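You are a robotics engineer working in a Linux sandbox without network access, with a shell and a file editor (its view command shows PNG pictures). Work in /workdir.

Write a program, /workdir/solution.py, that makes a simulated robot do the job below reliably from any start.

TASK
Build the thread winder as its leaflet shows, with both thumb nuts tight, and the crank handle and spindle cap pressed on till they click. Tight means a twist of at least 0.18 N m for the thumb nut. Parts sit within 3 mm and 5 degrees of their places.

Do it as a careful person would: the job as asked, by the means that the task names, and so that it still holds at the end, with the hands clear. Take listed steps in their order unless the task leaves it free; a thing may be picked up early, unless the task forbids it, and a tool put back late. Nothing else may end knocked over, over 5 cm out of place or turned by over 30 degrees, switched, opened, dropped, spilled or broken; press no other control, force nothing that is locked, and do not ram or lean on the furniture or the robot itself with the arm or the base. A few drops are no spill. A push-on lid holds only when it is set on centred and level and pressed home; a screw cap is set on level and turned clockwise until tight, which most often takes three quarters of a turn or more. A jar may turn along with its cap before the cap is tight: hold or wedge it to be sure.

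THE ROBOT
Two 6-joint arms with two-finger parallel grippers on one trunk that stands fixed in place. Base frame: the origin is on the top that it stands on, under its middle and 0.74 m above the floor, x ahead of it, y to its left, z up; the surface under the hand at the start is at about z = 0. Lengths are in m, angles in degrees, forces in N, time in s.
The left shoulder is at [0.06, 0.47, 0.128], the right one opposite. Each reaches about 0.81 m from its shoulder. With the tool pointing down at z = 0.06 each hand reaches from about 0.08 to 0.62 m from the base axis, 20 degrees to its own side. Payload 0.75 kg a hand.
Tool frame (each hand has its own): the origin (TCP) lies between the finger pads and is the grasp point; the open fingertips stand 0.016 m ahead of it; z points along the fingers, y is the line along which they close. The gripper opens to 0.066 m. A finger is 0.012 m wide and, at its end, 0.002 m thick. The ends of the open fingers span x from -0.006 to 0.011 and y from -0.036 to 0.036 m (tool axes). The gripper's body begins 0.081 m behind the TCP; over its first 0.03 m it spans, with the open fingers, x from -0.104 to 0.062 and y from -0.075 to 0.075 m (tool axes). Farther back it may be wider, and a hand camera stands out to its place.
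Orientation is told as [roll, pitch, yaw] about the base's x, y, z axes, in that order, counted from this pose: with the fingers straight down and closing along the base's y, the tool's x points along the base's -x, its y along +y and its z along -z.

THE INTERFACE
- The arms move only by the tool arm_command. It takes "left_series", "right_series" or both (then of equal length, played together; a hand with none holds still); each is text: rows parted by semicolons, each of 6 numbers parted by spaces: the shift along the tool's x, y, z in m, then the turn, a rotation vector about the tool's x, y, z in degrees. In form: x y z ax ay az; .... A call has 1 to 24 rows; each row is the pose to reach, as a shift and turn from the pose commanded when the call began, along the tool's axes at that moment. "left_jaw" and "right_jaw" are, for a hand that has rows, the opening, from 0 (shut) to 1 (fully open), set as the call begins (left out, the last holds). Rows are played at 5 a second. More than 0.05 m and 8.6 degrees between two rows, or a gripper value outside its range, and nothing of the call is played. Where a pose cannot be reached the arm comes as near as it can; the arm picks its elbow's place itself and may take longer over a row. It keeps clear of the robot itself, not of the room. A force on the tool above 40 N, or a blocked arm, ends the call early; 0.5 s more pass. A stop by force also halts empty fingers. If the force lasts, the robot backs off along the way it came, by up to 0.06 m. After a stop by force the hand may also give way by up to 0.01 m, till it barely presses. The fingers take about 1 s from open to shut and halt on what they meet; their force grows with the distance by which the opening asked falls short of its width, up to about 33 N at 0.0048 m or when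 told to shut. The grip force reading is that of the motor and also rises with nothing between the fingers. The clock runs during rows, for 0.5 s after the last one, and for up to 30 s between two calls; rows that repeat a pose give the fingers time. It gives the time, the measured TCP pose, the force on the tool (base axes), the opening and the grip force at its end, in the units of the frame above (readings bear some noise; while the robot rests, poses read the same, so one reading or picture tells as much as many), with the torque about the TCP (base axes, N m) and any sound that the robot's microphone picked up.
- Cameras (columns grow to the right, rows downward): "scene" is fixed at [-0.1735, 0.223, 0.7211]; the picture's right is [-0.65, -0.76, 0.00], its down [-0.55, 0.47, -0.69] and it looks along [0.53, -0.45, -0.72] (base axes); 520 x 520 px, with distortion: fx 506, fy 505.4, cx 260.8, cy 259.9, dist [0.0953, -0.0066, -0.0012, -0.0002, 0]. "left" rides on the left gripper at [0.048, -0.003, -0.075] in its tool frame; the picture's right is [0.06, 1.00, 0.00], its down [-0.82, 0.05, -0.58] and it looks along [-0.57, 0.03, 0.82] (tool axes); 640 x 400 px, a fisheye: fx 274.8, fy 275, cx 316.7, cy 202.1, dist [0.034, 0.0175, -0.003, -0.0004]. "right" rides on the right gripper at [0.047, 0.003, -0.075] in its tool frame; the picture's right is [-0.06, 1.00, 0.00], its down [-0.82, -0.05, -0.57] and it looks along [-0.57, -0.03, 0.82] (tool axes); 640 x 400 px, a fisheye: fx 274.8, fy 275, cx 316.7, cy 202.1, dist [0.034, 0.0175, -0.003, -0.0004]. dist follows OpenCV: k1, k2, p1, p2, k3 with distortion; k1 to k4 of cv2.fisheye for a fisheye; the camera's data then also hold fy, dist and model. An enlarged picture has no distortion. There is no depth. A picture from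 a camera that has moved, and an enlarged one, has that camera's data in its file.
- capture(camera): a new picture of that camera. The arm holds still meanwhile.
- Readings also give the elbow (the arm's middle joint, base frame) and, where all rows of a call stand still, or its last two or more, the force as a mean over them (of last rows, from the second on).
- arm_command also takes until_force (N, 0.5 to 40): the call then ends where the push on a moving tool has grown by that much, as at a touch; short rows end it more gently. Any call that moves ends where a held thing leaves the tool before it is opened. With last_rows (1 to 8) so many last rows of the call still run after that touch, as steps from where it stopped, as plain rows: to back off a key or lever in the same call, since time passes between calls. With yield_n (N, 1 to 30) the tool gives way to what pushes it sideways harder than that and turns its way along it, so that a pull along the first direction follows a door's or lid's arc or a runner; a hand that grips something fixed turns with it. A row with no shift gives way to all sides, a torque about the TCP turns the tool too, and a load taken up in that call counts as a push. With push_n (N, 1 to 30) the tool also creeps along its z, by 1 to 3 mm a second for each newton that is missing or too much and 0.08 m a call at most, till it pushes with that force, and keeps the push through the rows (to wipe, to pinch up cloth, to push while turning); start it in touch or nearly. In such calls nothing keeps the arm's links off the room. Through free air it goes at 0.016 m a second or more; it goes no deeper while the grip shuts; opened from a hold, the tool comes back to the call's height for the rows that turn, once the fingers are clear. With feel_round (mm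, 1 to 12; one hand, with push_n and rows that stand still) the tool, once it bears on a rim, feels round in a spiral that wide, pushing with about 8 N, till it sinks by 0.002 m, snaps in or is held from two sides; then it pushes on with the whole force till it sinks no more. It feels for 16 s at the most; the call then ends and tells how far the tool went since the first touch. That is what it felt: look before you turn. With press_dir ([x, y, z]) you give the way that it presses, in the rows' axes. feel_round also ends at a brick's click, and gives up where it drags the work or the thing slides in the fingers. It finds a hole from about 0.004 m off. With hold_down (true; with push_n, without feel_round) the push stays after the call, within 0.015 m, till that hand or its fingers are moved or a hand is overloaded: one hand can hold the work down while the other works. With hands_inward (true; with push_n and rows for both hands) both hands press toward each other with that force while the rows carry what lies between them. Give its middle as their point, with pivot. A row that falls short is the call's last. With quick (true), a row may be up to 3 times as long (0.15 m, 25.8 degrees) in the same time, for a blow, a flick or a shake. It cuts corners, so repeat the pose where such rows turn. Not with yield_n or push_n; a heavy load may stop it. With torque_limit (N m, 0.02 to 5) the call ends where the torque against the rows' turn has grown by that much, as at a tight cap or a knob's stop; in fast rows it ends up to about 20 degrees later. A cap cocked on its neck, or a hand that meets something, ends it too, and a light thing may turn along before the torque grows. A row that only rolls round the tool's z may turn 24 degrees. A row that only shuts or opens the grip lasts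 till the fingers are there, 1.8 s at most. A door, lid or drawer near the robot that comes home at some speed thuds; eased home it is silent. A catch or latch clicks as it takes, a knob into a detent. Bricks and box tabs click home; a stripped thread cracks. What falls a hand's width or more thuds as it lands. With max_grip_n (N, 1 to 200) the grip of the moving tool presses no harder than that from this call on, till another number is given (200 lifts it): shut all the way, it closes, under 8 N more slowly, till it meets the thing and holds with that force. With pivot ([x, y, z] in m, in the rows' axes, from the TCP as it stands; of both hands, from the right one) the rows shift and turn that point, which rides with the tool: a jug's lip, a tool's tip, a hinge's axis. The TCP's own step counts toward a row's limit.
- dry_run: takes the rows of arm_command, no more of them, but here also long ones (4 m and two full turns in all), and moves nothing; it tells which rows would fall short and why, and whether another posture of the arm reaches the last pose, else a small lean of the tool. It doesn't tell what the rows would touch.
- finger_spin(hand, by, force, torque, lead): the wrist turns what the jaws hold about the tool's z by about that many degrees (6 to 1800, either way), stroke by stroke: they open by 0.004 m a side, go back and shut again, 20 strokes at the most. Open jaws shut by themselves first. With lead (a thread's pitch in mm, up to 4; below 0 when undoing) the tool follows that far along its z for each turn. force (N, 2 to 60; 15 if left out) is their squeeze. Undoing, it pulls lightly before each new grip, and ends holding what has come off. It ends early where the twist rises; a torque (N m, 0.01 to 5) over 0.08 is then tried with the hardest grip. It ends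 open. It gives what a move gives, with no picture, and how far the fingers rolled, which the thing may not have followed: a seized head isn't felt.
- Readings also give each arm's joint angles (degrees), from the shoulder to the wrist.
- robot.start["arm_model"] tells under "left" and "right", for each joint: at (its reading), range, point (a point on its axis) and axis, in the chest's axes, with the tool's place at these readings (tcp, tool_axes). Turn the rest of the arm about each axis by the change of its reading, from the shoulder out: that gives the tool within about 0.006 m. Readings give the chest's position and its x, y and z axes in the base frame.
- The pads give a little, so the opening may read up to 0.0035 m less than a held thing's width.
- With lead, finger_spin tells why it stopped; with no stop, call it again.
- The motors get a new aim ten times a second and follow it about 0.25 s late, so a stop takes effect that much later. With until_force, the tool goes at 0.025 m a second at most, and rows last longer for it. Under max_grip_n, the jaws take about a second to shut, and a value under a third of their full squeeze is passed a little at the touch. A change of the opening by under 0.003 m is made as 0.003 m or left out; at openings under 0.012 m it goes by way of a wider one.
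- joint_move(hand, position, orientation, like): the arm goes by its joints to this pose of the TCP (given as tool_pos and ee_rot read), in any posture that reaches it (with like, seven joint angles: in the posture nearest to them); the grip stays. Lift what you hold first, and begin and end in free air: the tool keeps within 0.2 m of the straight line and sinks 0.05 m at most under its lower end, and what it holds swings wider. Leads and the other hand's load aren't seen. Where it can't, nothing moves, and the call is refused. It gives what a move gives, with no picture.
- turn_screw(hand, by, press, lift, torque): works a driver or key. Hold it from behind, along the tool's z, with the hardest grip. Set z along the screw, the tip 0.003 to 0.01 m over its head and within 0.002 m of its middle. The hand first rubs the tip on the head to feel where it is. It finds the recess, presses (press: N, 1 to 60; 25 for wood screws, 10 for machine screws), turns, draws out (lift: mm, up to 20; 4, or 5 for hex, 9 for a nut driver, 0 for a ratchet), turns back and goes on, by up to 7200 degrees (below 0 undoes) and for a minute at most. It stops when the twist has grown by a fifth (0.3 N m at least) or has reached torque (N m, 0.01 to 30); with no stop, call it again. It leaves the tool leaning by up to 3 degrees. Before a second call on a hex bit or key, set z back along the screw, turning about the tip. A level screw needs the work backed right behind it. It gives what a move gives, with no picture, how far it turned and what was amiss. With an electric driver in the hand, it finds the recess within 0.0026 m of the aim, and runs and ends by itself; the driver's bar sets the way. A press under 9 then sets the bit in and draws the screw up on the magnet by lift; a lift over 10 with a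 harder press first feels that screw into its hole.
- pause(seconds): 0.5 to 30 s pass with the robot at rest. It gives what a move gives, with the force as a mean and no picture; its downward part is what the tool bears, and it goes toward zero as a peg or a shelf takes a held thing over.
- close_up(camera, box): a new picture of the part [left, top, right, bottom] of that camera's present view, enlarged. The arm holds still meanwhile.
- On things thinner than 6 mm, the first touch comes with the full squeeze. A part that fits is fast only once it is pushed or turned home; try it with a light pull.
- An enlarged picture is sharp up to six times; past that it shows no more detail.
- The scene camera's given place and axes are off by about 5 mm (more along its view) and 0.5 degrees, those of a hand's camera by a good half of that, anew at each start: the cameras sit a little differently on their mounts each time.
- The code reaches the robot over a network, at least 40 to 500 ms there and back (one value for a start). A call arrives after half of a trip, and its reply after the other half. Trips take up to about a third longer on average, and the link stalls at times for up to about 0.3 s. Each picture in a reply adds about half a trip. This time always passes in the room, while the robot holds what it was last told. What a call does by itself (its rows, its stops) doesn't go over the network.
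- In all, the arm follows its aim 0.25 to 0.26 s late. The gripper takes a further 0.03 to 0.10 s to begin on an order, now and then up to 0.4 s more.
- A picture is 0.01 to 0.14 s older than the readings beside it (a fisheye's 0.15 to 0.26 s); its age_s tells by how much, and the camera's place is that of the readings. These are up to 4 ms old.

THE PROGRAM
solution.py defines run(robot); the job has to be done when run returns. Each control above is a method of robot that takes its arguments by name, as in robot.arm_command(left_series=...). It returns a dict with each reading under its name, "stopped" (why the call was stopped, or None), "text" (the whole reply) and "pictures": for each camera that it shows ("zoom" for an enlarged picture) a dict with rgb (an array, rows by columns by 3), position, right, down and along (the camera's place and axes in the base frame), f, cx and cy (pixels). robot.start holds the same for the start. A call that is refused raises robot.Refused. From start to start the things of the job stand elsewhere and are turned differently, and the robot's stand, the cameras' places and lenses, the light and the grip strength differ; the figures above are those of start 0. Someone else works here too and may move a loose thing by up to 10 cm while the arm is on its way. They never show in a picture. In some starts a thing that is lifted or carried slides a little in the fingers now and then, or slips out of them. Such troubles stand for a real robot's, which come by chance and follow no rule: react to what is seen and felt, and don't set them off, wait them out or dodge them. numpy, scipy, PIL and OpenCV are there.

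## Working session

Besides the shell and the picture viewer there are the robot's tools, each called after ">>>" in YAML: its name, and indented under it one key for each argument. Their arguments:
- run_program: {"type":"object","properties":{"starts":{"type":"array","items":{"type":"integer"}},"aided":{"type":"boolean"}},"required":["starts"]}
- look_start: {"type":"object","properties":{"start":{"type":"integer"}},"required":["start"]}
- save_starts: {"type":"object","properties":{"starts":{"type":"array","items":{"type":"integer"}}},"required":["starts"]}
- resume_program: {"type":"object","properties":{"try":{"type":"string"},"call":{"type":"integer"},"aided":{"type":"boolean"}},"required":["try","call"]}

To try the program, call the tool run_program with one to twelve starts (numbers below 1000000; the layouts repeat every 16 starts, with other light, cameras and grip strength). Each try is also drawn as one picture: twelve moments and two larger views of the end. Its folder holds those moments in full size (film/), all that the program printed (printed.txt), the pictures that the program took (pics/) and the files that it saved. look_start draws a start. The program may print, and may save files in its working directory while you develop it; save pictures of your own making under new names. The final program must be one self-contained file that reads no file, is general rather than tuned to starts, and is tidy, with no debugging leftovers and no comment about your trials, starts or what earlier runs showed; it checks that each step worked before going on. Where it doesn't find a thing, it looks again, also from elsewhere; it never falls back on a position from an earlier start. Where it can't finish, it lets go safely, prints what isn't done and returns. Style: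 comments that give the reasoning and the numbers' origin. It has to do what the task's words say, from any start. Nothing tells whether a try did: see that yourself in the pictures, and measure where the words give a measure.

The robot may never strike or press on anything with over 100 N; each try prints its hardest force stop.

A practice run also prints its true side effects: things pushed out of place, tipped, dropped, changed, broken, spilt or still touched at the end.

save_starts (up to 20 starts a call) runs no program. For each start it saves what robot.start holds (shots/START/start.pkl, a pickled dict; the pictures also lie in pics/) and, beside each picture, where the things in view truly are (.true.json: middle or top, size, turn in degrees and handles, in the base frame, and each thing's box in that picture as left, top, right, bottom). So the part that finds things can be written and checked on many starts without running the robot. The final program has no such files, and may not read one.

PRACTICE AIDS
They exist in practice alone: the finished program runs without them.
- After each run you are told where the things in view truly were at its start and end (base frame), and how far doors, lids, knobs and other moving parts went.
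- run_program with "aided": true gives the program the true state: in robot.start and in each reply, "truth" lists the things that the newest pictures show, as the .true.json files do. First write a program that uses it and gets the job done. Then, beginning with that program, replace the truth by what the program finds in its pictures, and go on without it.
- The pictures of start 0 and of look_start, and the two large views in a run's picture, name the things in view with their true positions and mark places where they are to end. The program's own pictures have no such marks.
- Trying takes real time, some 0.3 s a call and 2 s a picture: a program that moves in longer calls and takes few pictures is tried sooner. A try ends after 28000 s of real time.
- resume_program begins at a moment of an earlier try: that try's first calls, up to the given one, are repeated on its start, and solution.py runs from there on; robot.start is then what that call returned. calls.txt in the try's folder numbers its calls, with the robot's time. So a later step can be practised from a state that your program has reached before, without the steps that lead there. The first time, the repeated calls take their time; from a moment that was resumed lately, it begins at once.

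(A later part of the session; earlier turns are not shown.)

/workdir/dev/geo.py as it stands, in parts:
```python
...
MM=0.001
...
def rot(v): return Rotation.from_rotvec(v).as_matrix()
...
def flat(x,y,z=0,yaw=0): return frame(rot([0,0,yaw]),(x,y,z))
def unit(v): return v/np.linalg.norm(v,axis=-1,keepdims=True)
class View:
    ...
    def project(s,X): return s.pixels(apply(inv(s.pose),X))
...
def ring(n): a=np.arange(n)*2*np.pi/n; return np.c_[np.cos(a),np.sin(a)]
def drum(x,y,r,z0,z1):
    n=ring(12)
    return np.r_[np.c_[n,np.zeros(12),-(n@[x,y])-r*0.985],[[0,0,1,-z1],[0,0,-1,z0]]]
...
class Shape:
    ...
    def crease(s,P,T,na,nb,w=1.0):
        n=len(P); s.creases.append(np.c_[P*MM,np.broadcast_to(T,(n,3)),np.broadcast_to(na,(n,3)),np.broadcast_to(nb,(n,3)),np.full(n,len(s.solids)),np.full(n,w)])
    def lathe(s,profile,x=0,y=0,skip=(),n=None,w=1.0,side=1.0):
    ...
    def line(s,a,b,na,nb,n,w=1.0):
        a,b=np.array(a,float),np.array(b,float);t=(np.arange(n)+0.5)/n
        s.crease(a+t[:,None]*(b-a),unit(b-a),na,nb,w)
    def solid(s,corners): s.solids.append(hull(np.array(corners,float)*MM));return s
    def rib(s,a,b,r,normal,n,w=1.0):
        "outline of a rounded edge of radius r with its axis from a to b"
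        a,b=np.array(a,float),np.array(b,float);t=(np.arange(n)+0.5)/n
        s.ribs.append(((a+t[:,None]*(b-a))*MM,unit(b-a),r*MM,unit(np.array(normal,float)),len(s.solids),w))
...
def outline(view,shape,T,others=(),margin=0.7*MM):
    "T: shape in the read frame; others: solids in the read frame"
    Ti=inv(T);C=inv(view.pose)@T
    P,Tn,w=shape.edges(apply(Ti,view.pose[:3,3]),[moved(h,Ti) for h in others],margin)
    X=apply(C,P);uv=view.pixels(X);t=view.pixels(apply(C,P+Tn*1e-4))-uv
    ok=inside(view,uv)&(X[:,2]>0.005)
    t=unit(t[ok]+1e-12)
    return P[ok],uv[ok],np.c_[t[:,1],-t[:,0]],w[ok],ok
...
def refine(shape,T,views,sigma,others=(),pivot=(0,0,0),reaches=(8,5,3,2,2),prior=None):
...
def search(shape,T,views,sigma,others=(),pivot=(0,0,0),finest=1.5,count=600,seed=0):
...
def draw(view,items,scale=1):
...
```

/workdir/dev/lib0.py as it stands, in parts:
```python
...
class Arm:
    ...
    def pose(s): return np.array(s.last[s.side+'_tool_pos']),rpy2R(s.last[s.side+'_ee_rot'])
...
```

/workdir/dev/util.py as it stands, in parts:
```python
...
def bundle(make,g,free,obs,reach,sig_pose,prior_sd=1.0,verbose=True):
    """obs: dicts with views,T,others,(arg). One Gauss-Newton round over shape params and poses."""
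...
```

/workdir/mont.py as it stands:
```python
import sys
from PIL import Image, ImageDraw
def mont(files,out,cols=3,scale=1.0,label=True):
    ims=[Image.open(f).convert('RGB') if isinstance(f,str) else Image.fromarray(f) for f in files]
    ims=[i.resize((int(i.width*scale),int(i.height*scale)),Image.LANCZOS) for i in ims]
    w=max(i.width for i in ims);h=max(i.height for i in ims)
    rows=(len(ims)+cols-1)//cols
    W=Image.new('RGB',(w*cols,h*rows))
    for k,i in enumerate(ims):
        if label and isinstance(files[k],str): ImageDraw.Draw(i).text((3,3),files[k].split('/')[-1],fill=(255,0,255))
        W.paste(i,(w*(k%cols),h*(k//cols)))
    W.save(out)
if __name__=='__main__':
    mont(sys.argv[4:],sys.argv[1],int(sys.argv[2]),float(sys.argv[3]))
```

View /tmp/leaf.png

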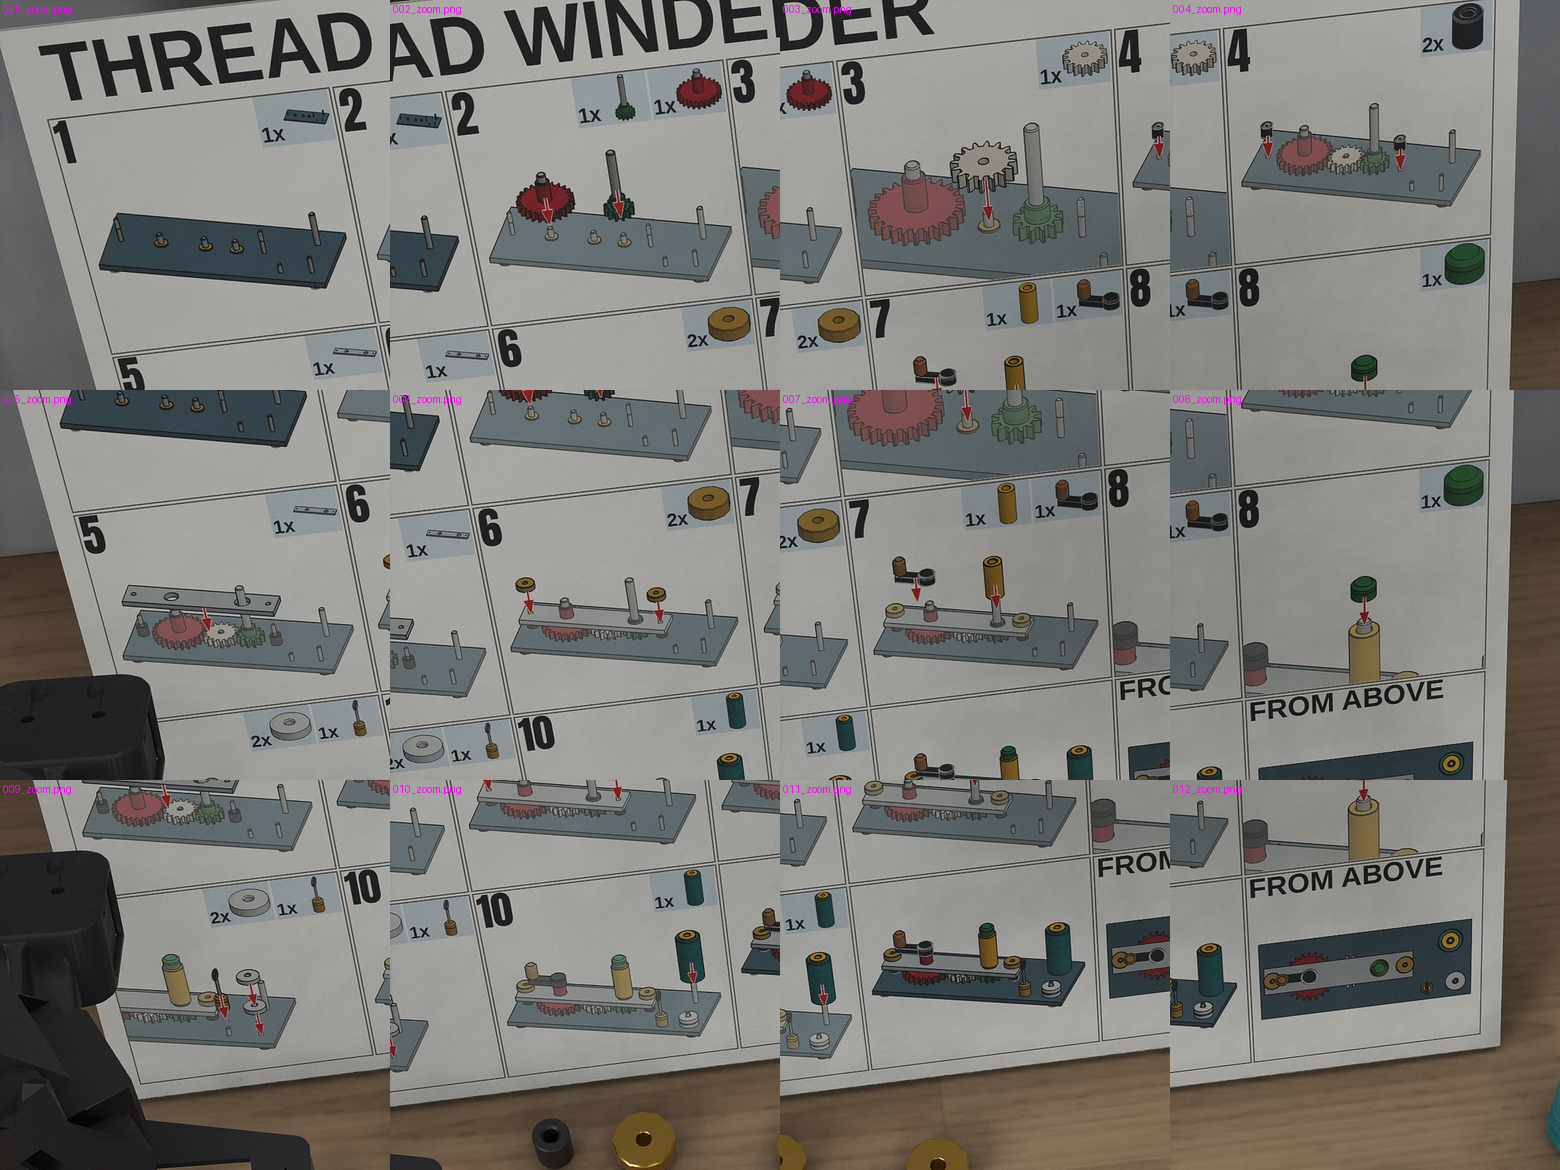

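View /tmp/parts.png

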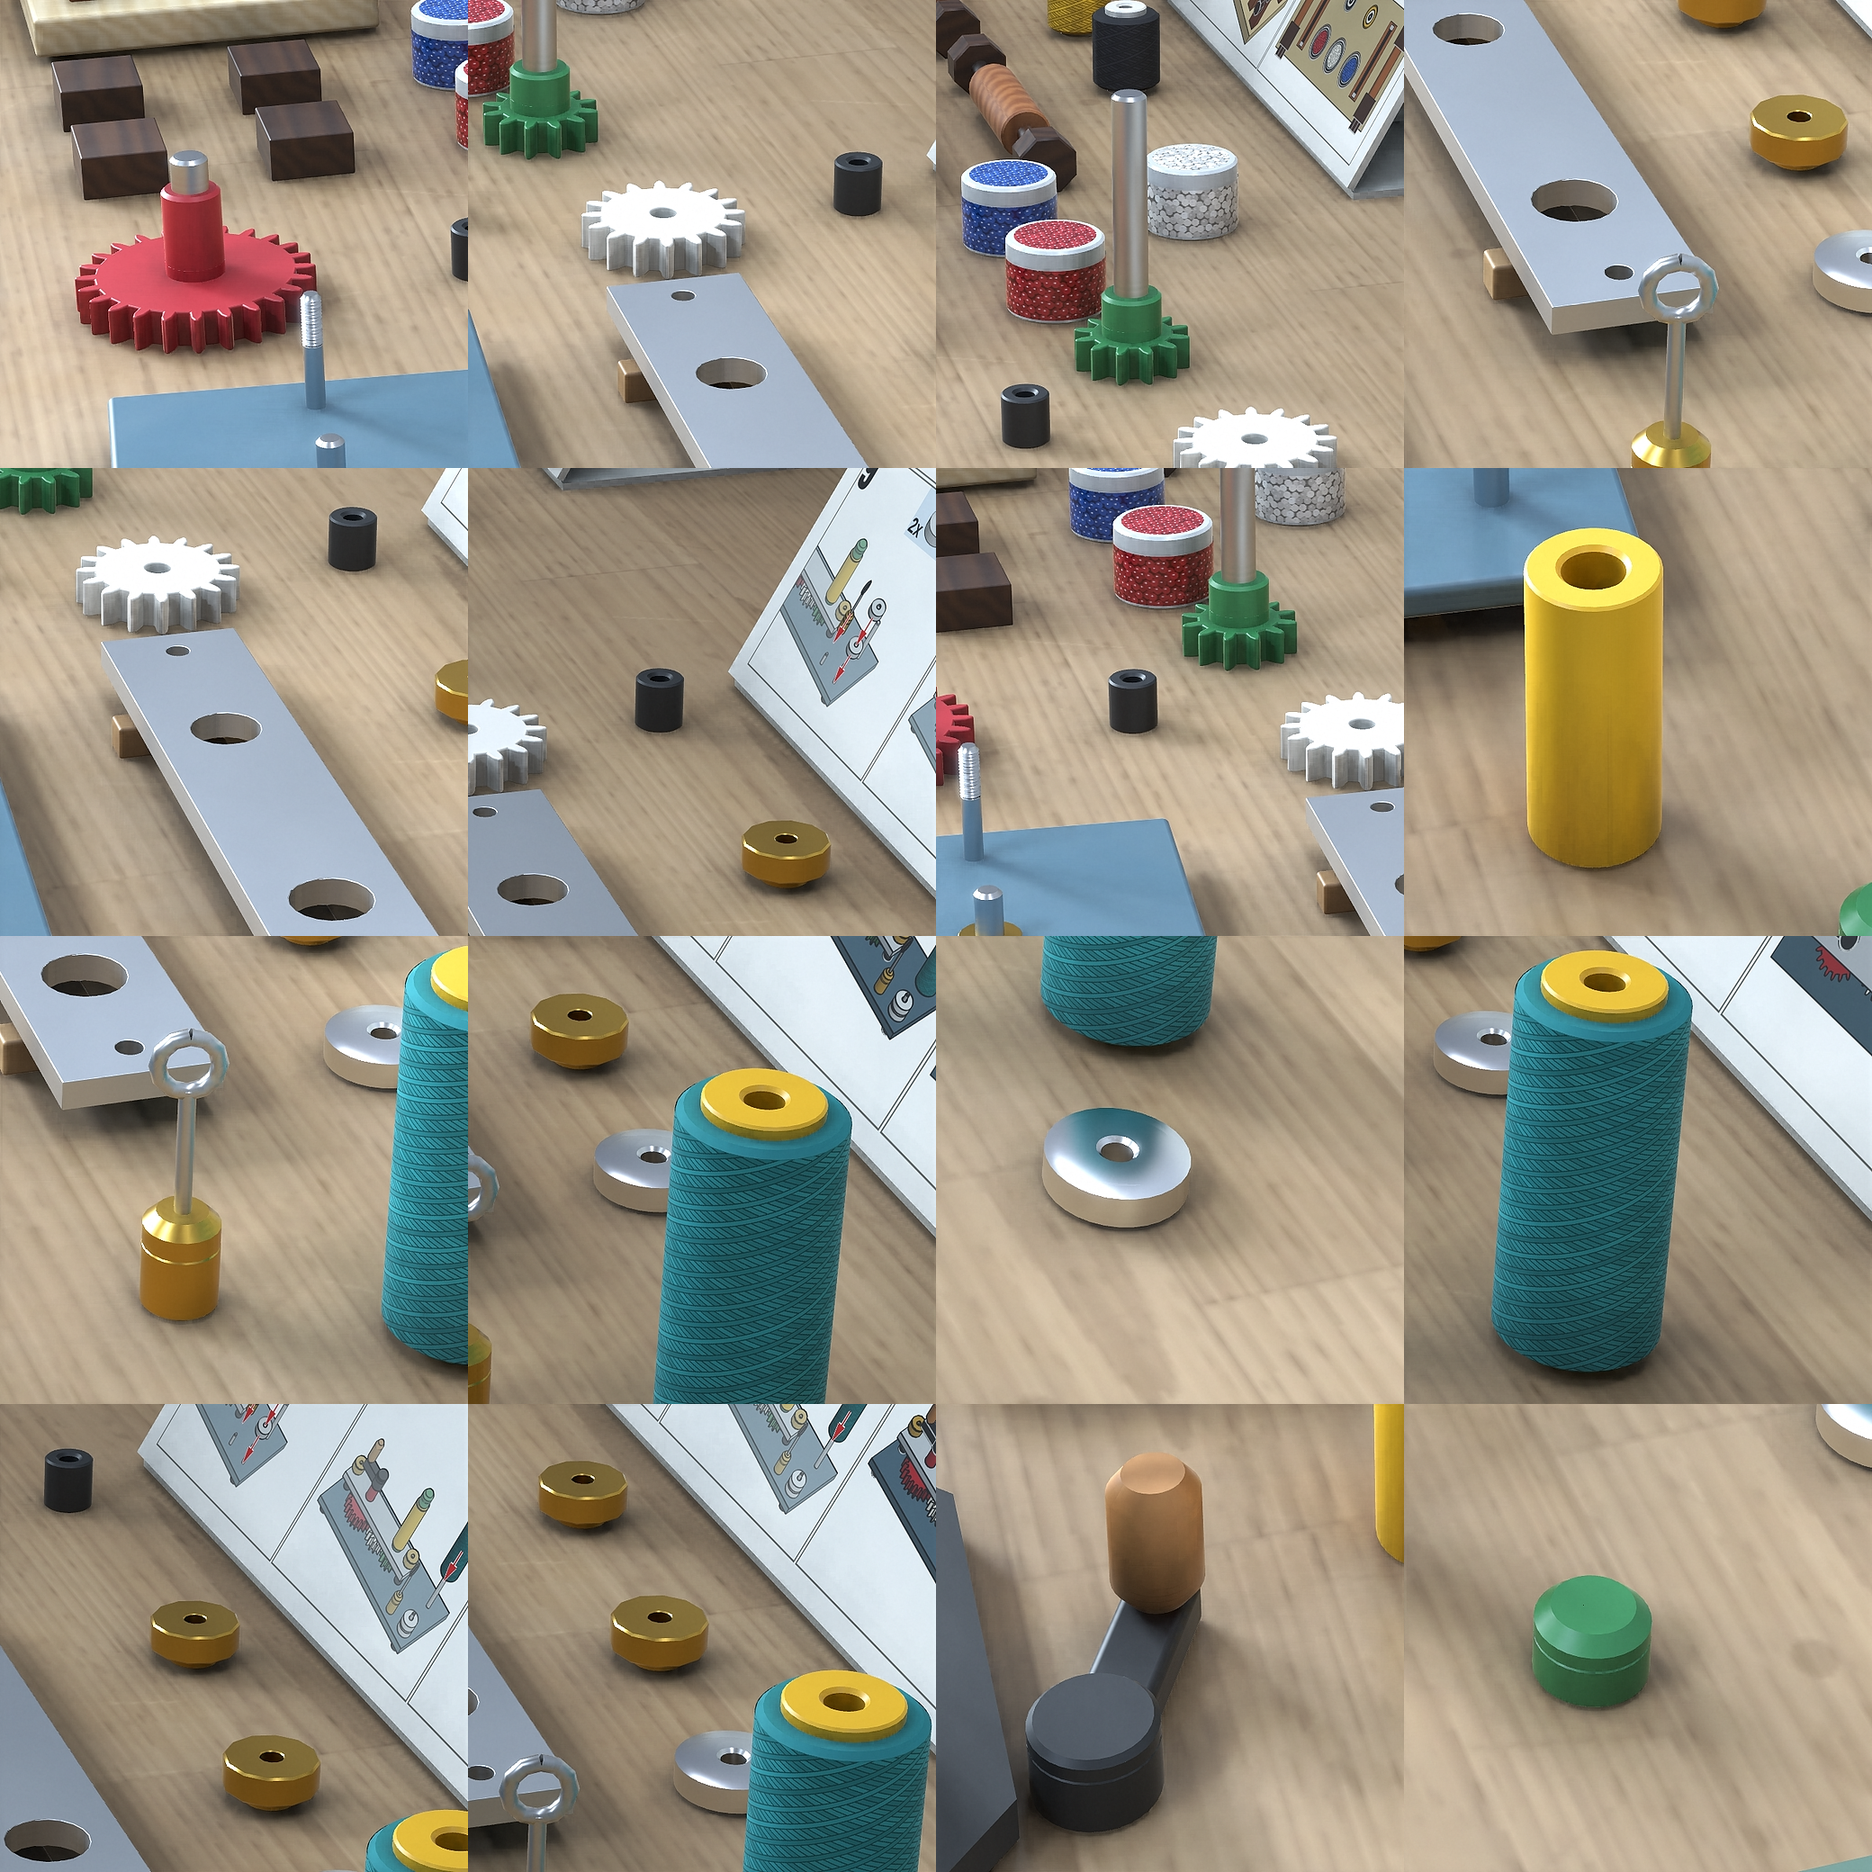

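```bash
cd /workdir; cat > dev/models1.py <<'E'
from geo import *
def G(g): return type('G',(),g)
def teeth(s,n,root,pitch,tip,wr,wp,wt,h):
    for k in range(n):
        R=rot([0,0,2*np.pi*k/n]);up=(0,0,1)
        P=[R@[r,w,h] for r,w in ((root,-wr),(pitch,-wp),(tip,-wt),(tip,wt),(pitch,wp),(root,wr))]+[rot([0,0,2*np.pi*(k+1)/n])@[root,-wr,h]]
        for a,b,m in zip(P[:-1],P[1:],(2,2,1,2,2,1)): s.line(a,b,up,up,m)
    s.solids.append(drum(0,0,pitch*MM,0,(h-0.1)*MM))
    return s
PAR=dict(
 red=dict(root=32.2,pitch=36.,tip=38.5,wr=2.4,wp=1.8,wt=0.7,h=12.,hr=9.,hz=41.,hc=1.,sr=5.5,sz=52.,sc=1.5),
 white=dict(root=20.2,pitch=24.,tip=26.3,wr=2.4,wp=1.8,wt=0.7,h=12.,b=4.3,bc=0.5),
 green=dict(root=14.2,pitch=18.,tip=20.5,wr=2.2,wp=1.8,wt=0.7,h=12.,hr=10.,hz=26.,hc=1.,sr=5.5,sz=99.,sc=1.5),
 sleeve=dict(r=8.,h=17.,c=0.8,b=3.4,bc=1.),
 core=dict(r=13.5,h=62.,c=1.,b=6.2,bc=1.),
 disc=dict(r=15.,h=9.,e=7.,b=3.4,bc=1.),
 nut=dict(r=13.3,h=13.,z=4.,c=0.8,b=3.1,br=7.),
 cap=dict(r=11.,h=15.,e=12.,t=8.,g=9.),
 spool=dict(r=18.5,h=92.,e=88.,r2=13.,b=4.4,bc=1.,z0=4.),
 guide=dict(r=9.,h=18.,h2=23.,t=4.5,w=1.8,ez=63.,er=7.,ew=1.8,g=14.),
 crank=dict(r=12.,h=15.,c=1.5,g=11.,L=41.,kr=8.,kz=38.,kc=3.,k0=12.,k1=15.,aw=6.,az=9.),
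 bridge=dict(L=109.,W=21.,h=8.,xa=-97.5,xb=97.5,xr=-43.3,xg=59.7,ra=3.6,rr=11.,rg=11.))
def bore(s,b,bc,h): 
    c=ring(24)
    for r,z in ((b+bc,h),(b,h-bc)): s.crease(np.c_[c*r,np.full(24,z)],np.c_[-c[:,1],c[:,0],np.zeros(24)],(0,0,1),(0,0,1)); 
    return s
def red(g):
    g=G(g);s=teeth(Shape(),24,g.root,g.pitch,g.tip,g.wr,g.wp,g.wt,g.h)
    return s.lathe([(g.hr,g.h),(g.hr,g.hz-g.hc),(g.hr-g.hc,g.hz)]).lathe([(g.sr,g.hz),(g.sr,g.sz-g.sc),(g.sr-g.sc,g.sz)])
def green(g):
    g=G(g);s=teeth(Shape(),12,g.root,g.pitch,g.tip,g.wr,g.wp,g.wt,g.h)
    return s.lathe([(g.hr,g.h),(g.hr,g.hz-g.hc),(g.hr-g.hc,g.hz)]).lathe([(g.sr,g.hz),(g.sr,g.sz-g.sc),(g.sr-g.sc,g.sz)])
def white(g):
    g=G(g);return teeth(bore(Shape(),g.b,g.bc,g.h),16,g.root,g.pitch,g.tip,g.wr,g.wp,g.wt,g.h)
def tube(g):
    g=G(g);return bore(Shape(),g.b,g.bc,g.h).lathe([(g.r-g.c,0),(g.r,g.c),(g.r,g.h-g.c),(g.r-g.c,g.h)],skip=(0,))
sleeve=core=tube
def disc(g):
    g=G(g);return bore(Shape(),g.b,g.bc,g.h).lathe([(g.r,0),(g.r,g.e),(g.b+g.bc,g.h)],skip=(2,))
def nut(g):
    g=G(g);s=Shape();s.lathe([(g.br,0),(g.br,g.z)],skip=(1,));c=ring(24)
    s.crease(np.c_[c*g.b,np.full(24,g.h)],np.c_[-c[:,1],c[:,0],np.zeros(24)],(0,0,1),(0,0,1))
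    return s.lathe([(g.r,g.z+g.c),(g.r,g.h-g.c),(g.r-g.c,g.h)])
def cap(g):
    g=G(g);return Shape().lathe([(g.r,0),(g.r,g.g),(g.r,g.e),(g.t,g.h)])
def spool(g):
    g=G(g);s=Shape().lathe([(g.r,g.z0),(g.r,g.e)])
    return bore(s,g.b,g.bc,g.h).lathe([(g.r2,g.e),(g.r2,g.h)])
def guide(g):
    g=G(g);s=Shape().lathe([(g.r,0),(g.r,g.g),(g.r,g.h),(g.t,g.h2)]).lathe([(g.w,g.h2),(g.w,g.ez-g.er-g.ew)],skip=(0,1))
    n=24;c=[np.array([0,g.er*np.sin(a),g.ez-g.er*np.cos(a)]) for a in np.linspace(0.3,2*np.pi-0.3,n+1)]
    for a,b in zip(c[:-1],c[1:]):
        m=unit((a+b)/2-[0,0,g.ez])
        for nn in (m,-m,(1,0,0),(-1,0,0)): s.rib(a,b,g.ew,nn,1)
    return s
def crank(g):
    g=G(g);s=Shape().lathe([(g.r,0),(g.r,g.g),(g.r,g.h-g.c),(g.r-g.c,g.h)])
    s.lathe([(g.kr-g.kc,g.k0),(g.kr,g.k1),(g.kr,g.kz-g.kc),(g.kr-g.kc,g.kz)],-g.L,0)
    for sg in (-1,1):
        s.line((-g.r,sg*g.aw,g.az),(-g.L,sg*g.aw,g.az),(0,0,1),(0,sg,0),12);s.line((-g.r,sg*g.aw,0),(-g.L,sg*g.aw,0),(0,0,-1),(0,sg,0),12)
    return s.solid([(x,y,z) for x in (-g.r,-g.L-4) for y in (-g.aw,g.aw) for z in (0,g.az)])
def bridge(g):
    g=G(g);s=Shape()
    for z,up in ((g.h,1),(0,-1)):
        for sg in (-1,1):
            s.line((-g.L,sg*g.W,z),(g.L,sg*g.W,z),(0,0,up),(0,sg,0),60);s.line((sg*g.L,-g.W,z),(sg*g.L,g.W,z),(0,0,up),(sg,0,0),16)
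    for x,r,n in ((g.xa,g.ra,24),(g.xb,g.ra,24),(g.xr,g.rr,40),(g.xg,g.rg,40)):
        c=ring(n);s.crease(np.c_[c*r+[x,0],np.full(n,g.h)],np.c_[-c[:,1],c[:,0],np.zeros(n)],(0,0,1),(0,0,1))
    return s.solid([(x,y,z) for x in (-g.L,g.L) for y in (-g.W,g.W) for z in (0,g.h)])
NAMES={'large red gear':'red','white gear':'white','green spindle gear':'green','bridge plate':'bridge','spacer sleeve':'sleeve','empty yellow core':'core','thread guide':'guide','tension disc':'disc','teal thread spool':'spool','thumb nut':'nut','crank handle':'crank','spindle cap':'cap'}
E
cat > /tmp/fitp.py <<'E'
exec(open('/workdir/dev/util.py').read())
import models1 as M
obs={}
for s in (5,3,6,2):
    st,out,parts,fing=pickle.load(open(f'/workdir/runs/010_start{s}/out.pkl','rb'))
    for t,p in parts:
        k=M.NAMES[t['name']];T=flat(*t['centre'][:2],t['foot_top_z'][0],np.radians(t['yaw']))
        if k=='crank': T=T@flat(0.0185,0)
        obs.setdefault(k,[]).append(dict(views=[View(p)],T=T))
ims=[];out={}
for k,O in obs.items():
    g=dict(M.PAR[k]);mk=getattr(M,k);sh=mk(g);good=[]
    yaw=0.15 if k in('red','white','green') else 0.03 if k in('crank','bridge','guide') else 0
    for o in O:
        v=o['views'][0]
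        # camera error is mostly an image shift
        best=None
        for seed in range(3):
            T,sc=search(sh,o['T'],o['views'],[.005,.005,.005,0,0,yaw],seed=seed)
            if best is None or sc>best[1]: best=T,sc
        T=best[0];d=T[:3,3]-o['T'][:3,3];a=v.pose[:3,2];T[:3,3]-=a*(d@a);o['T0']=T.copy()
        o['T'],q,_=refine(sh,T,o['views'],[.002,.002,.002,.005,.005,yaw]);o['q']=q;o['sig']=[.002,.002,.002,.005,.005,yaw]
    O.sort(key=lambda o:-o['q']);O=[o for o in O if o['q']>0.6*O[0]['q']]
    for reach in (6,5,4,3,3,2,2,2): bundle(mk,g,[f for f in g if f!='pitch'],O,reach,None,prior_sd=0.3,verbose=False)
    sh=mk(g);print(k,len(O),[round(refine(sh,o['T'],o['views'],o['sig'],reaches=(2,))[1],2) for o in O],{a:round(b,2) for a,b in g.items()})
    out[k]=g
    for o in O[:2]:
        im=draw(o['views'][0],[(sh,o['T'])]);ims.append(im if k in('bridge','spool','green') else None)
        if ims[-1] is None:
            uv=outline(o['views'][0],sh,o['T'])[1];c=(uv.max(0)+uv.min(0))/2;r=(uv.max(0)-uv.min(0)).max()/2+10
            big=draw(o['views'][0],[(sh,o['T'])],2);x0,y0=np.maximum(2*(c-r),0).astype(int);ims[-1]=cv2.resize(big[y0:y0+int(4*r),x0:x0+int(4*r)],(520,520),interpolation=cv2.INTER_AREA)
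pickle.dump(out,open('/workdir/dev/par1.pkl','wb'))
mont(ims,'/tmp/fit.png',cols=6,scale=0.64)
E
python3 /tmp/fitp.py
```

```text
red 4 [np.float64(0.88), np.float64(0.9), np.float64(0.92), np.float64(0.88)] {'root': 32.06, 'pitch': 36.0, 'tip': 38.14, 'wr': 1.99, 'wp': 1.65, 'wt': 0.6, 'h': 11.96, 'hr': 9.37, 'hz': 41.02, 'hc': 1.22, 'sr': 5.96, 'sz': 51.98, 'sc': 1.24}
white 4 [np.float64(1.0), np.float64(0.95), np.float64(0.97), np.float64(0.96)] {'root': 20.17, 'pitch': 24.0, 'tip': 26.35, 'wr': 2.05, 'wp': 1.73, 'wt': 0.62, 'h': 12.05, 'b': 4.3, 'bc': -0.03}
green 4 [np.float64(0.87), np.float64(0.83), np.float64(0.83), np.float64(0.84)] {'root': 14.3, 'pitch': 18.0, 'tip': 20.38, 'wr': 2.05, 'wp': 1.75, 'wt': 0.63, 'h': 12.03, 'hr': 10.36, 'hz': 25.97, 'hc': -0.06, 'sr': 5.95, 'sz': 98.93, 'sc': 1.23}
bridge 8 [np.float64(1.0), np.float64(1.0), np.float64(0.98), np.float64(1.0), np.float64(1.0), np.float64(0.97), np.float64(1.0), np.float64(0.83)] {'L': 108.99, 'W': 20.85, 'h': 7.68, 'xa': -97.02, 'xb': 97.03, 'xr': -42.99, 'xg': 59.43, 'ra': 3.53, 'rr': 10.06, 'rg': 11.06}
sleeve 8 [np.float64(0.94), np.float64(0.85), np.float64(0.89), np.float64(0.9), np.float64(0.88), np.float64(0.89), np.float64(0.88), np.float64(0.89)] {'r': 7.93, 'h': 17.1, 'c': 0.61, 'b': 3.23, 'bc': 0.99}
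core 4 [np.float64(0.93), np.float64(0.93), np.float64(0.9), np.float64(0.8)] {'r': 13.31, 'h': 61.75, 'c': 0.61, 'b': 6.26, 'bc': 1.01}
guide 4 [np.float64(0.64), np.float64(0.59), np.float64(0.59), np.float64(0.57)] {'r': 8.84, 'h': 17.49, 'h2': 23.29, 't': 4.67, 'w': 1.93, 'ez': 63.0, 'er': 6.83, 'ew': 1.89, 'g': 13.76}
disc 8 [np.float64(0.83), np.float64(0.82), np.float64(0.84), np.float64(0.92), np.float64(0.9), np.float64(0.6), np.float64(0.79), np.float64(0.83)] {'r': 14.9, 'h': 9.05, 'e': 7.99, 'b': 3.29, 'bc': 1.04}
spool 3 [np.float64(0.77), np.float64(0.81), np.float64(0.78)] {'r': 18.59, 'h': 92.16, 'e': 87.76, 'r2': 12.7, 'b': 4.36, 'bc': 1.02, 'z0': 4.05}
nut 8 [np.float64(0.88), np.float64(0.82), np.float64(0.81), np.float64(0.8), np.float64(0.76), np.float64(0.78), np.float64(0.83), np.float64(0.77)] {'r': 13.11, 'h': 12.82, 'z': 3.92, 'c': 0.53, 'b': 3.19, 'br': 7.28}
crank 3 [np.float64(0.64), np.float64(0.6), np.float64(0.6)] {'r': 11.93, 'h': 15.4, 'c': 1.2, 'g': 10.74, 'L': 41.04, 'kr': 8.18, 'kz': 37.44, 'kc': 2.98, 'k0': 12.02, 'k1': 14.49, 'aw': 6.01, 'az': 8.76}
cap 4 [np.float64(0.93), np.float64(0.91), np.float64(0.8), np.float64(0.78)] {'r': 10.88, 'h': 15.05, 'e': 11.99, 't': 7.94, 'g': 9.06}
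```

View /tmp/fit.png

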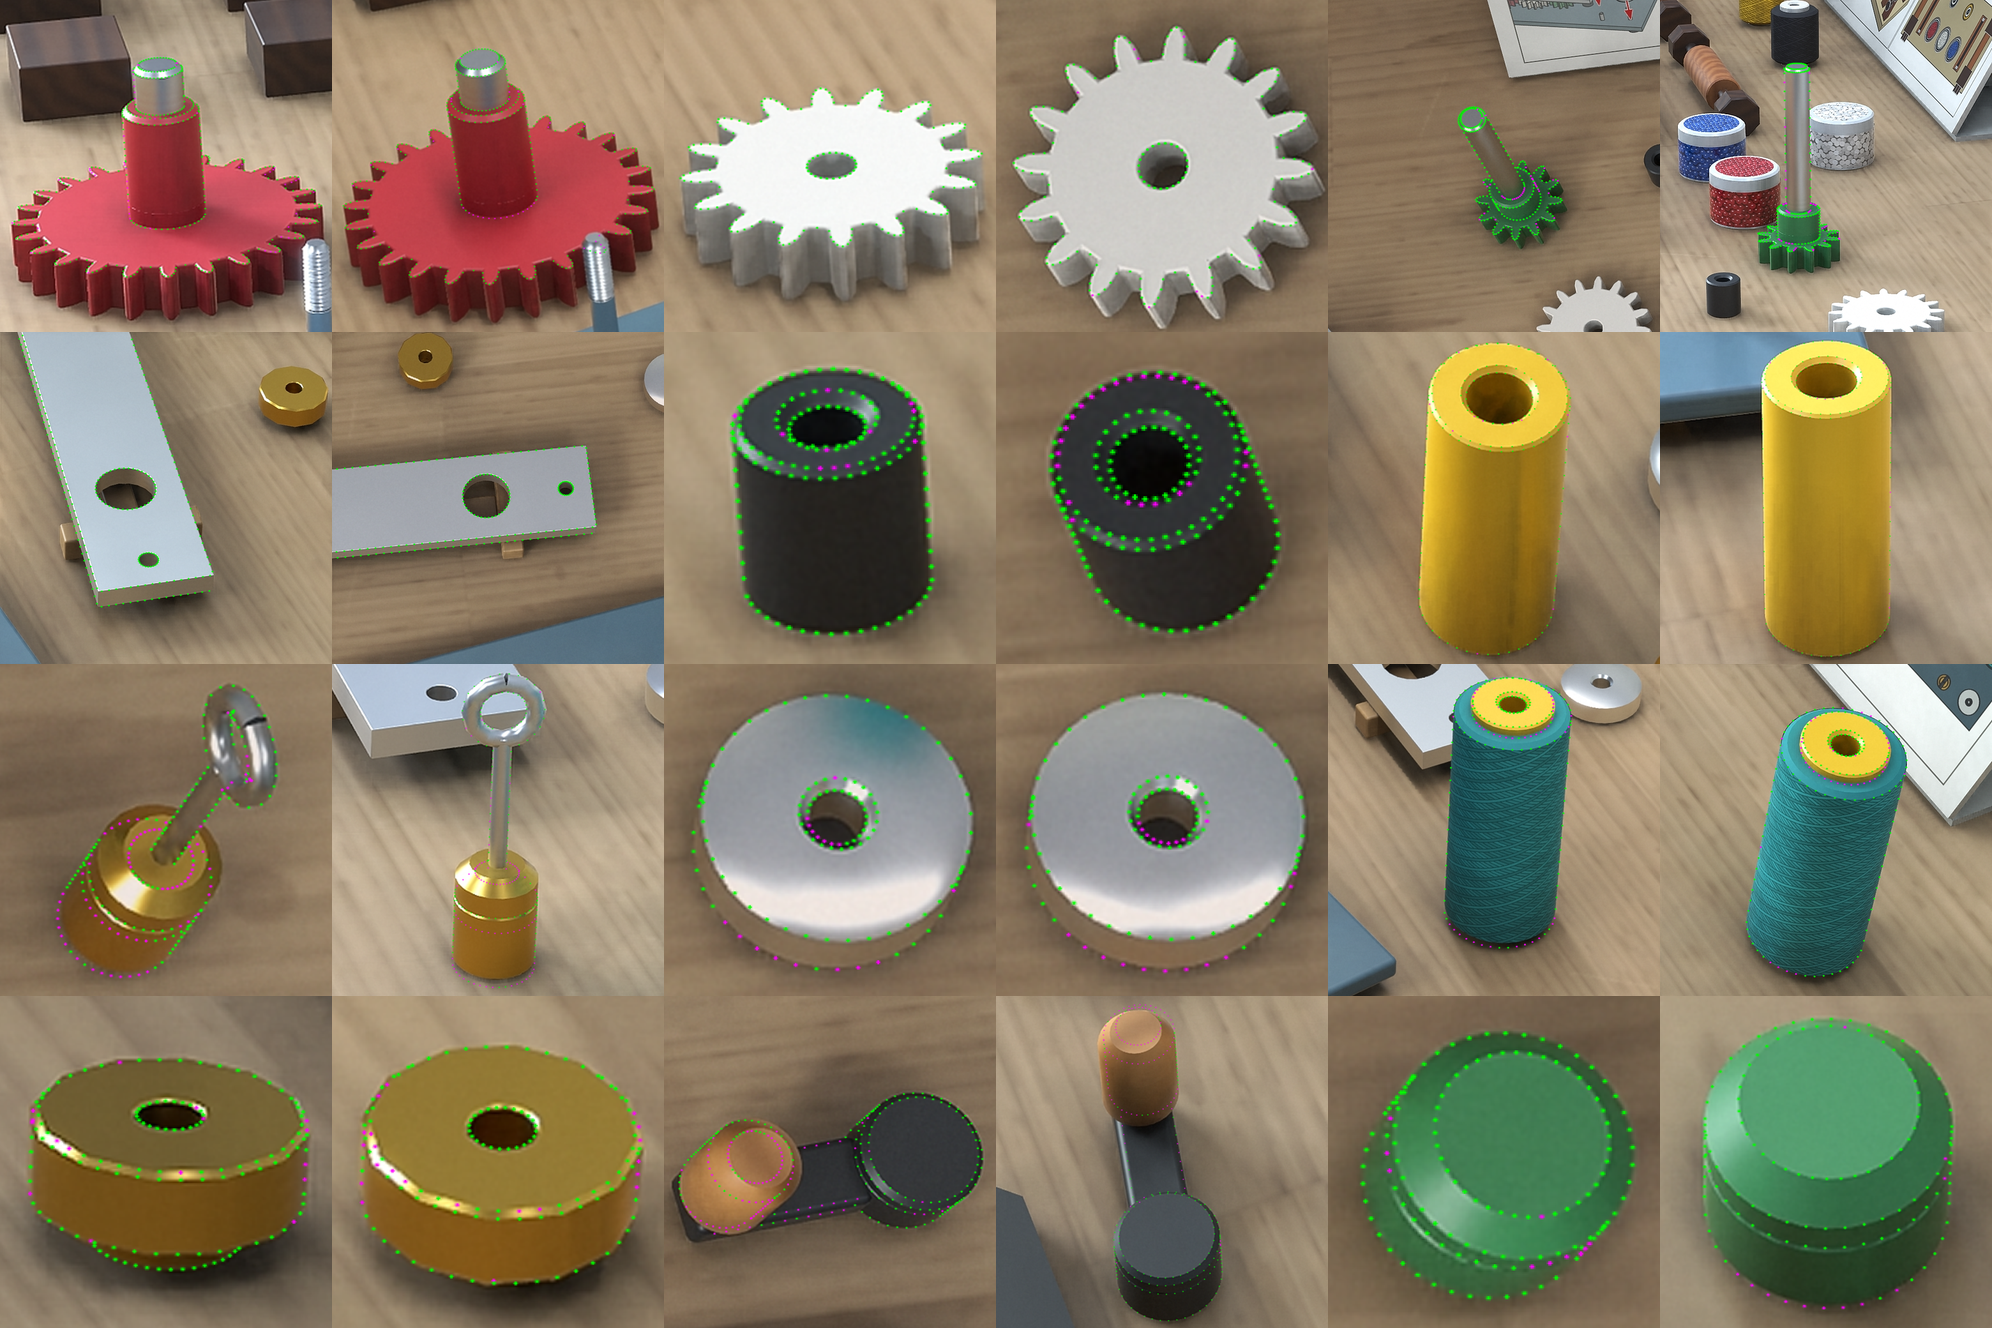

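```bash
cd /workdir; python3 - <<'E'
exec(open('/workdir/dev/util.py').read())
ims=[]
for name in ('crank handle','thread guide','thumb nut'):
  for s in (5,3,6,2):
    st,out,parts,fing=pickle.load(open(f'/workdir/runs/010_start{s}/out.pkl','rb'))
    for t,p in parts:
        if t['name']==name:
            v=View(p);c=v.project(np.array(t['centre']));d=np.linalg.norm(v.pose[:3,3]-t['centre']);r=int((max(t['size'])/2+0.014)*v.f/d)
            x0,y0=np.maximum(c-r,0).astype(int);ims.append(cv2.resize(p['rgb'][y0:y0+2*r,x0:x0+2*r],(450,450),interpolation=cv2.INTER_CUBIC));break
mont(ims,'/tmp/a.png',cols=4)
E
```

```text
(no output)
```

View /tmp/a.png

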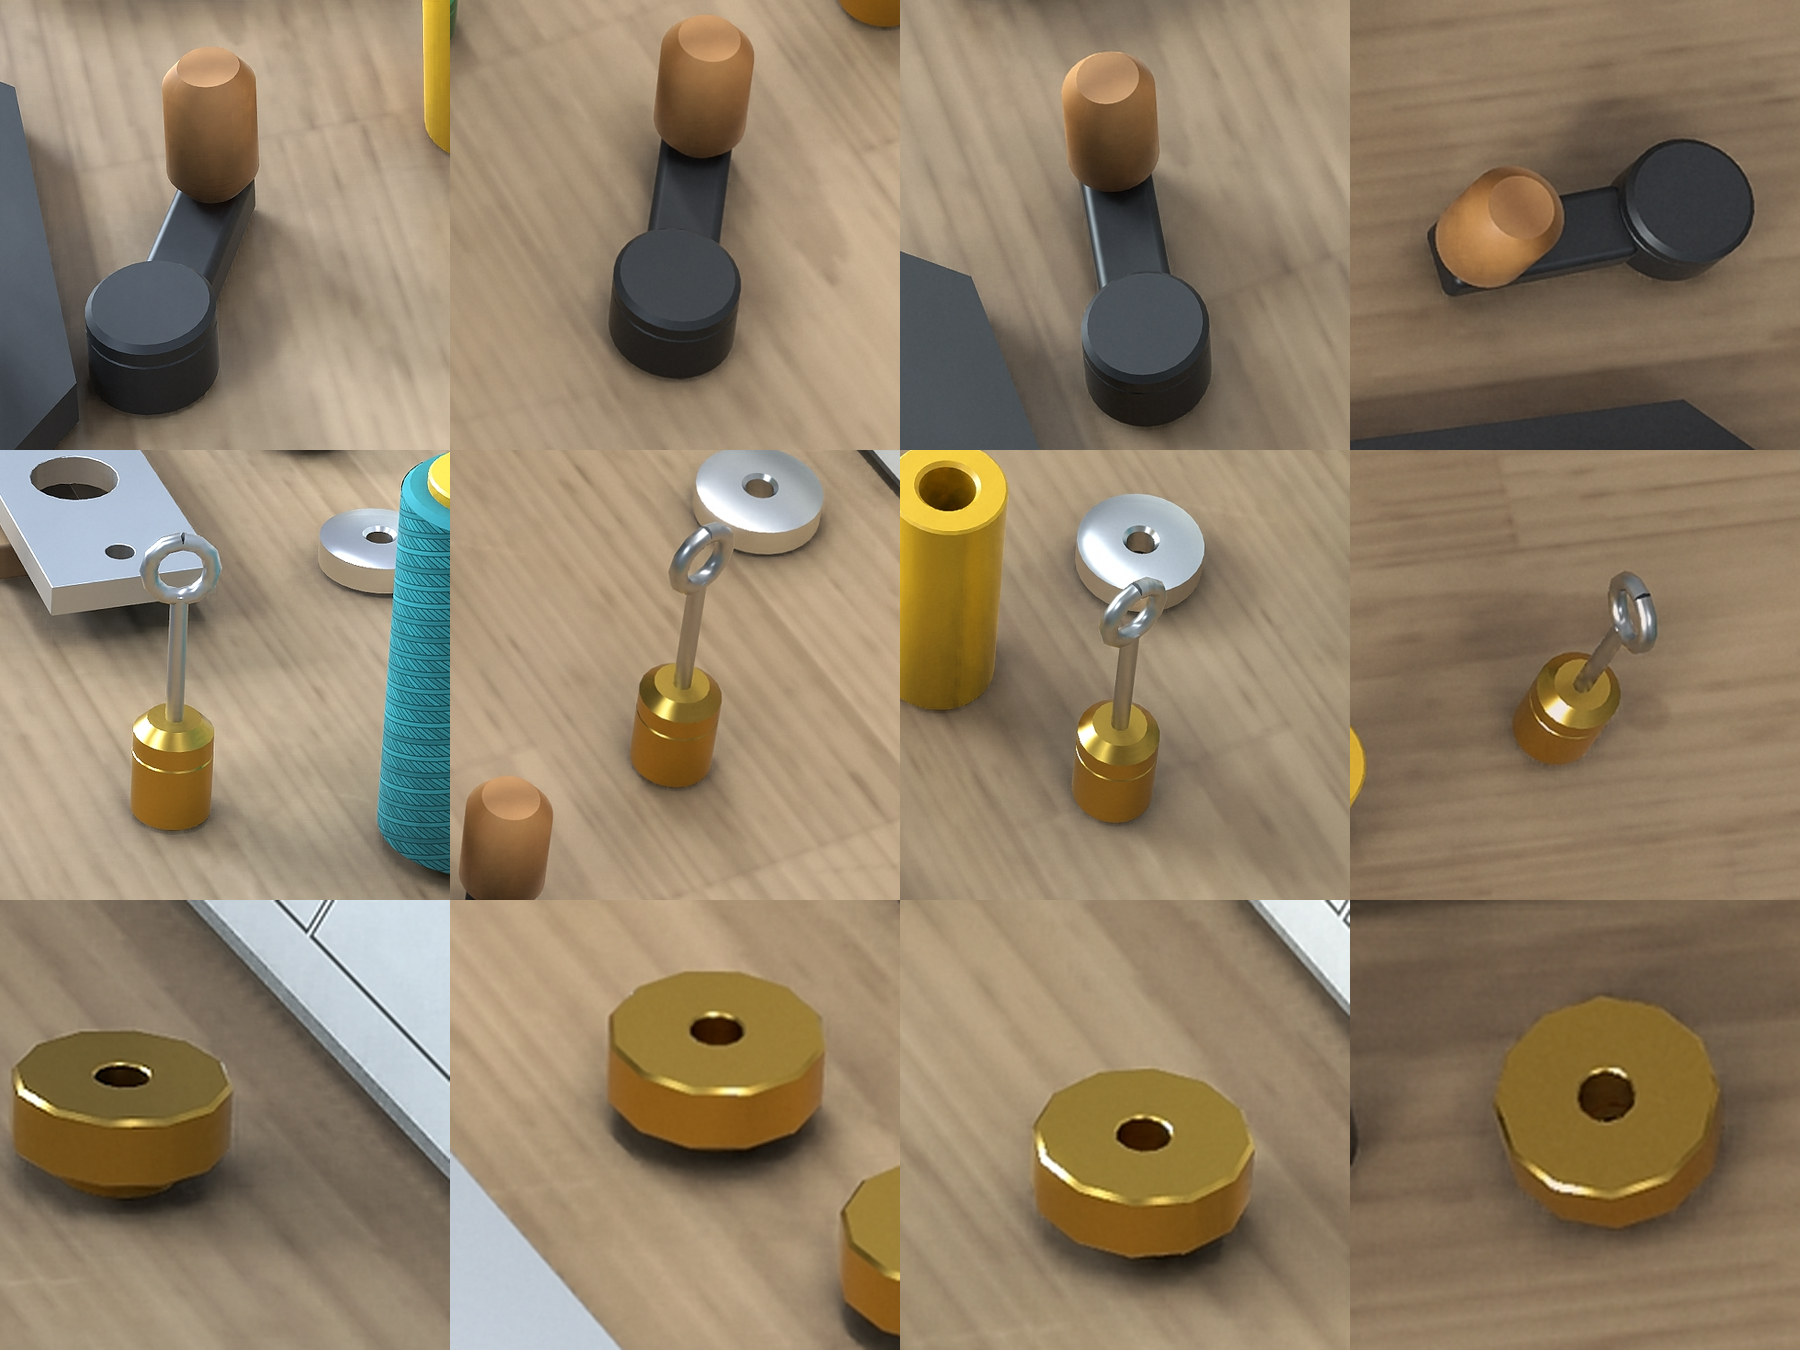

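```bash
cd /workdir; python3 - <<'E'
import re
s=open('dev/models1.py').read()
s=s.replace("guide=dict(r=9.,h=18.,h2=23.,t=4.5,w=1.8,ez=63.,er=7.,ew=1.8,g=14.)","guide=dict(r=9.,h=20.,h2=24.,t=5.4,w=2.,ez=63.,er=7.,ew=2.,g=15.)")
s=s.replace("crank=dict(r=12.,h=15.,c=1.5,g=11.,L=41.,kr=8.,kz=38.,kc=3.,k0=12.,k1=15.,aw=6.,az=9.)","crank=dict(r=12.,h=15.,c=1.2,g=10.5,L=40.,kr=9.,kz=38.,kt=5.4,k2=33.,k0=9.,k1=14.,kb=6.,aw=7.,az=9.,rr=1.5,end=47.)")
a=s.index("def crank");b=s.index("def bridge")
s=s[:a]+'''def crank(g):
    g=G(g);s=Shape().lathe([(g.r,0),(g.r,g.g),(g.r,g.h-g.c),(g.r-g.c,g.h)])
    s.lathe([(g.kb,g.k0),(g.kr,g.k1),(g.kr,g.k2),(g.kt,g.kz)],-g.L,0)
    for sg in (-1,1):
        for z,up in ((g.az-g.rr,1),(g.rr,-1)): s.rib((-g.r,sg*(g.aw-g.rr),z),(-g.end+g.rr,sg*(g.aw-g.rr),z),g.rr,(0,sg,up),16)
    for z,up in ((g.az-g.rr,1),(g.rr,-1)): s.rib((-g.end+g.rr,g.rr-g.aw,z),(-g.end+g.rr,g.aw-g.rr,z),g.rr,(-1,0,up),6)
    return s.solid([(x,y,z) for x in (-g.r,-g.end+.5) for y in (.5-g.aw,g.aw-.5) for z in (.5,g.az-.5)])
'''+s[b:]
a=s.index("def nut");b=s.index("def cap")
s=s[:a]+'''def nut(g):
    g=G(g);s=Shape();s.lathe([(g.br,0),(g.br,g.z)],skip=(1,));c=ring(24)
    s.crease(np.c_[c*g.b,np.full(24,g.h)],np.c_[-c[:,1],c[:,0],np.zeros(24)],(0,0,1),(0,0,1))
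    for k in range(12):
        R=rot([0,0,k*np.pi/6]);t=np.tan(np.pi/12)
        for r,z,na,nb in ((g.r,g.z+g.c,(.7,0,-.7),(1,0,0)),(g.r,g.h-g.c,(1,0,0),(.7,0,.7)),(g.r-g.c,g.h,(.7,0,.7),(0,0,1))):
            s.line(R@[r,-r*t,z],R@[r,r*t,z],R@na,R@nb,4)
    s.solids.append(drum(0,0,g.r*MM,g.z*MM,g.h*MM));return s
'''+s[b:]
s=s.replace("nut=dict(r=13.3,h=13.,z=4.,c=0.8,b=3.1,br=7.)","nut=dict(r=13.,h=13.,z=4.,c=0.6,b=3.2,br=7.2)")
open('dev/models1.py','w').write(s)
s=open('/tmp/fitp.py').read()
s=s.replace("for k,O in obs.items():\n","for k,O in obs.items():\n    if k not in ('crank','guide','nut','spool'): continue\n").replace("('red','white','green')","('red','white','green','nut')").replace("flat(0.0185,0)","flat(0.0185,0)").replace("cols=6,scale=0.64","cols=4,scale=0.7").replace("par1","par2")
s=s.replace("        if k=='crank'","        if k=='nut': T=T@flat(0,0,0,np.pi/12)\n        if k=='crank'")
open('/tmp/fitp2.py','w').write(s)
E
python3 /tmp/fitp2.py | sed 's/np.float64//g'
```

```text
guide 4 [(0.89), (0.92), (0.87), (0.94)] {'r': 8.87, 'h': 20.46, 'h2': 23.53, 't': 5.93, 'w': 1.94, 'ez': 61.32, 'er': 6.83, 'ew': 1.88, 'g': 15.49}
spool 3 [(0.77), (0.81), (0.78)] {'r': 18.59, 'h': 92.16, 'e': 87.76, 'r2': 12.7, 'b': 4.36, 'bc': 1.02, 'z0': 4.05}
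nut 8 [(0.93), (0.93), (0.92), (0.9), (0.86), (0.89), (0.84), (0.82)] {'r': 13.0, 'h': 12.98, 'z': 4.02, 'c': 0.57, 'b': 3.2, 'br': 7.08}
crank 1 [(0.92)] {'r': 11.98, 'h': 15.33, 'c': 1.19, 'g': 10.27, 'L': 40.2, 'kr': 9.03, 'kz': 37.63, 'kt': 6.0, 'k2': 33.52, 'k0': 9.0, 'k1': 13.78, 'kb': 6.0, 'aw': 7.01, 'az': 8.88, 'rr': 1.75, 'end': 46.14}
```

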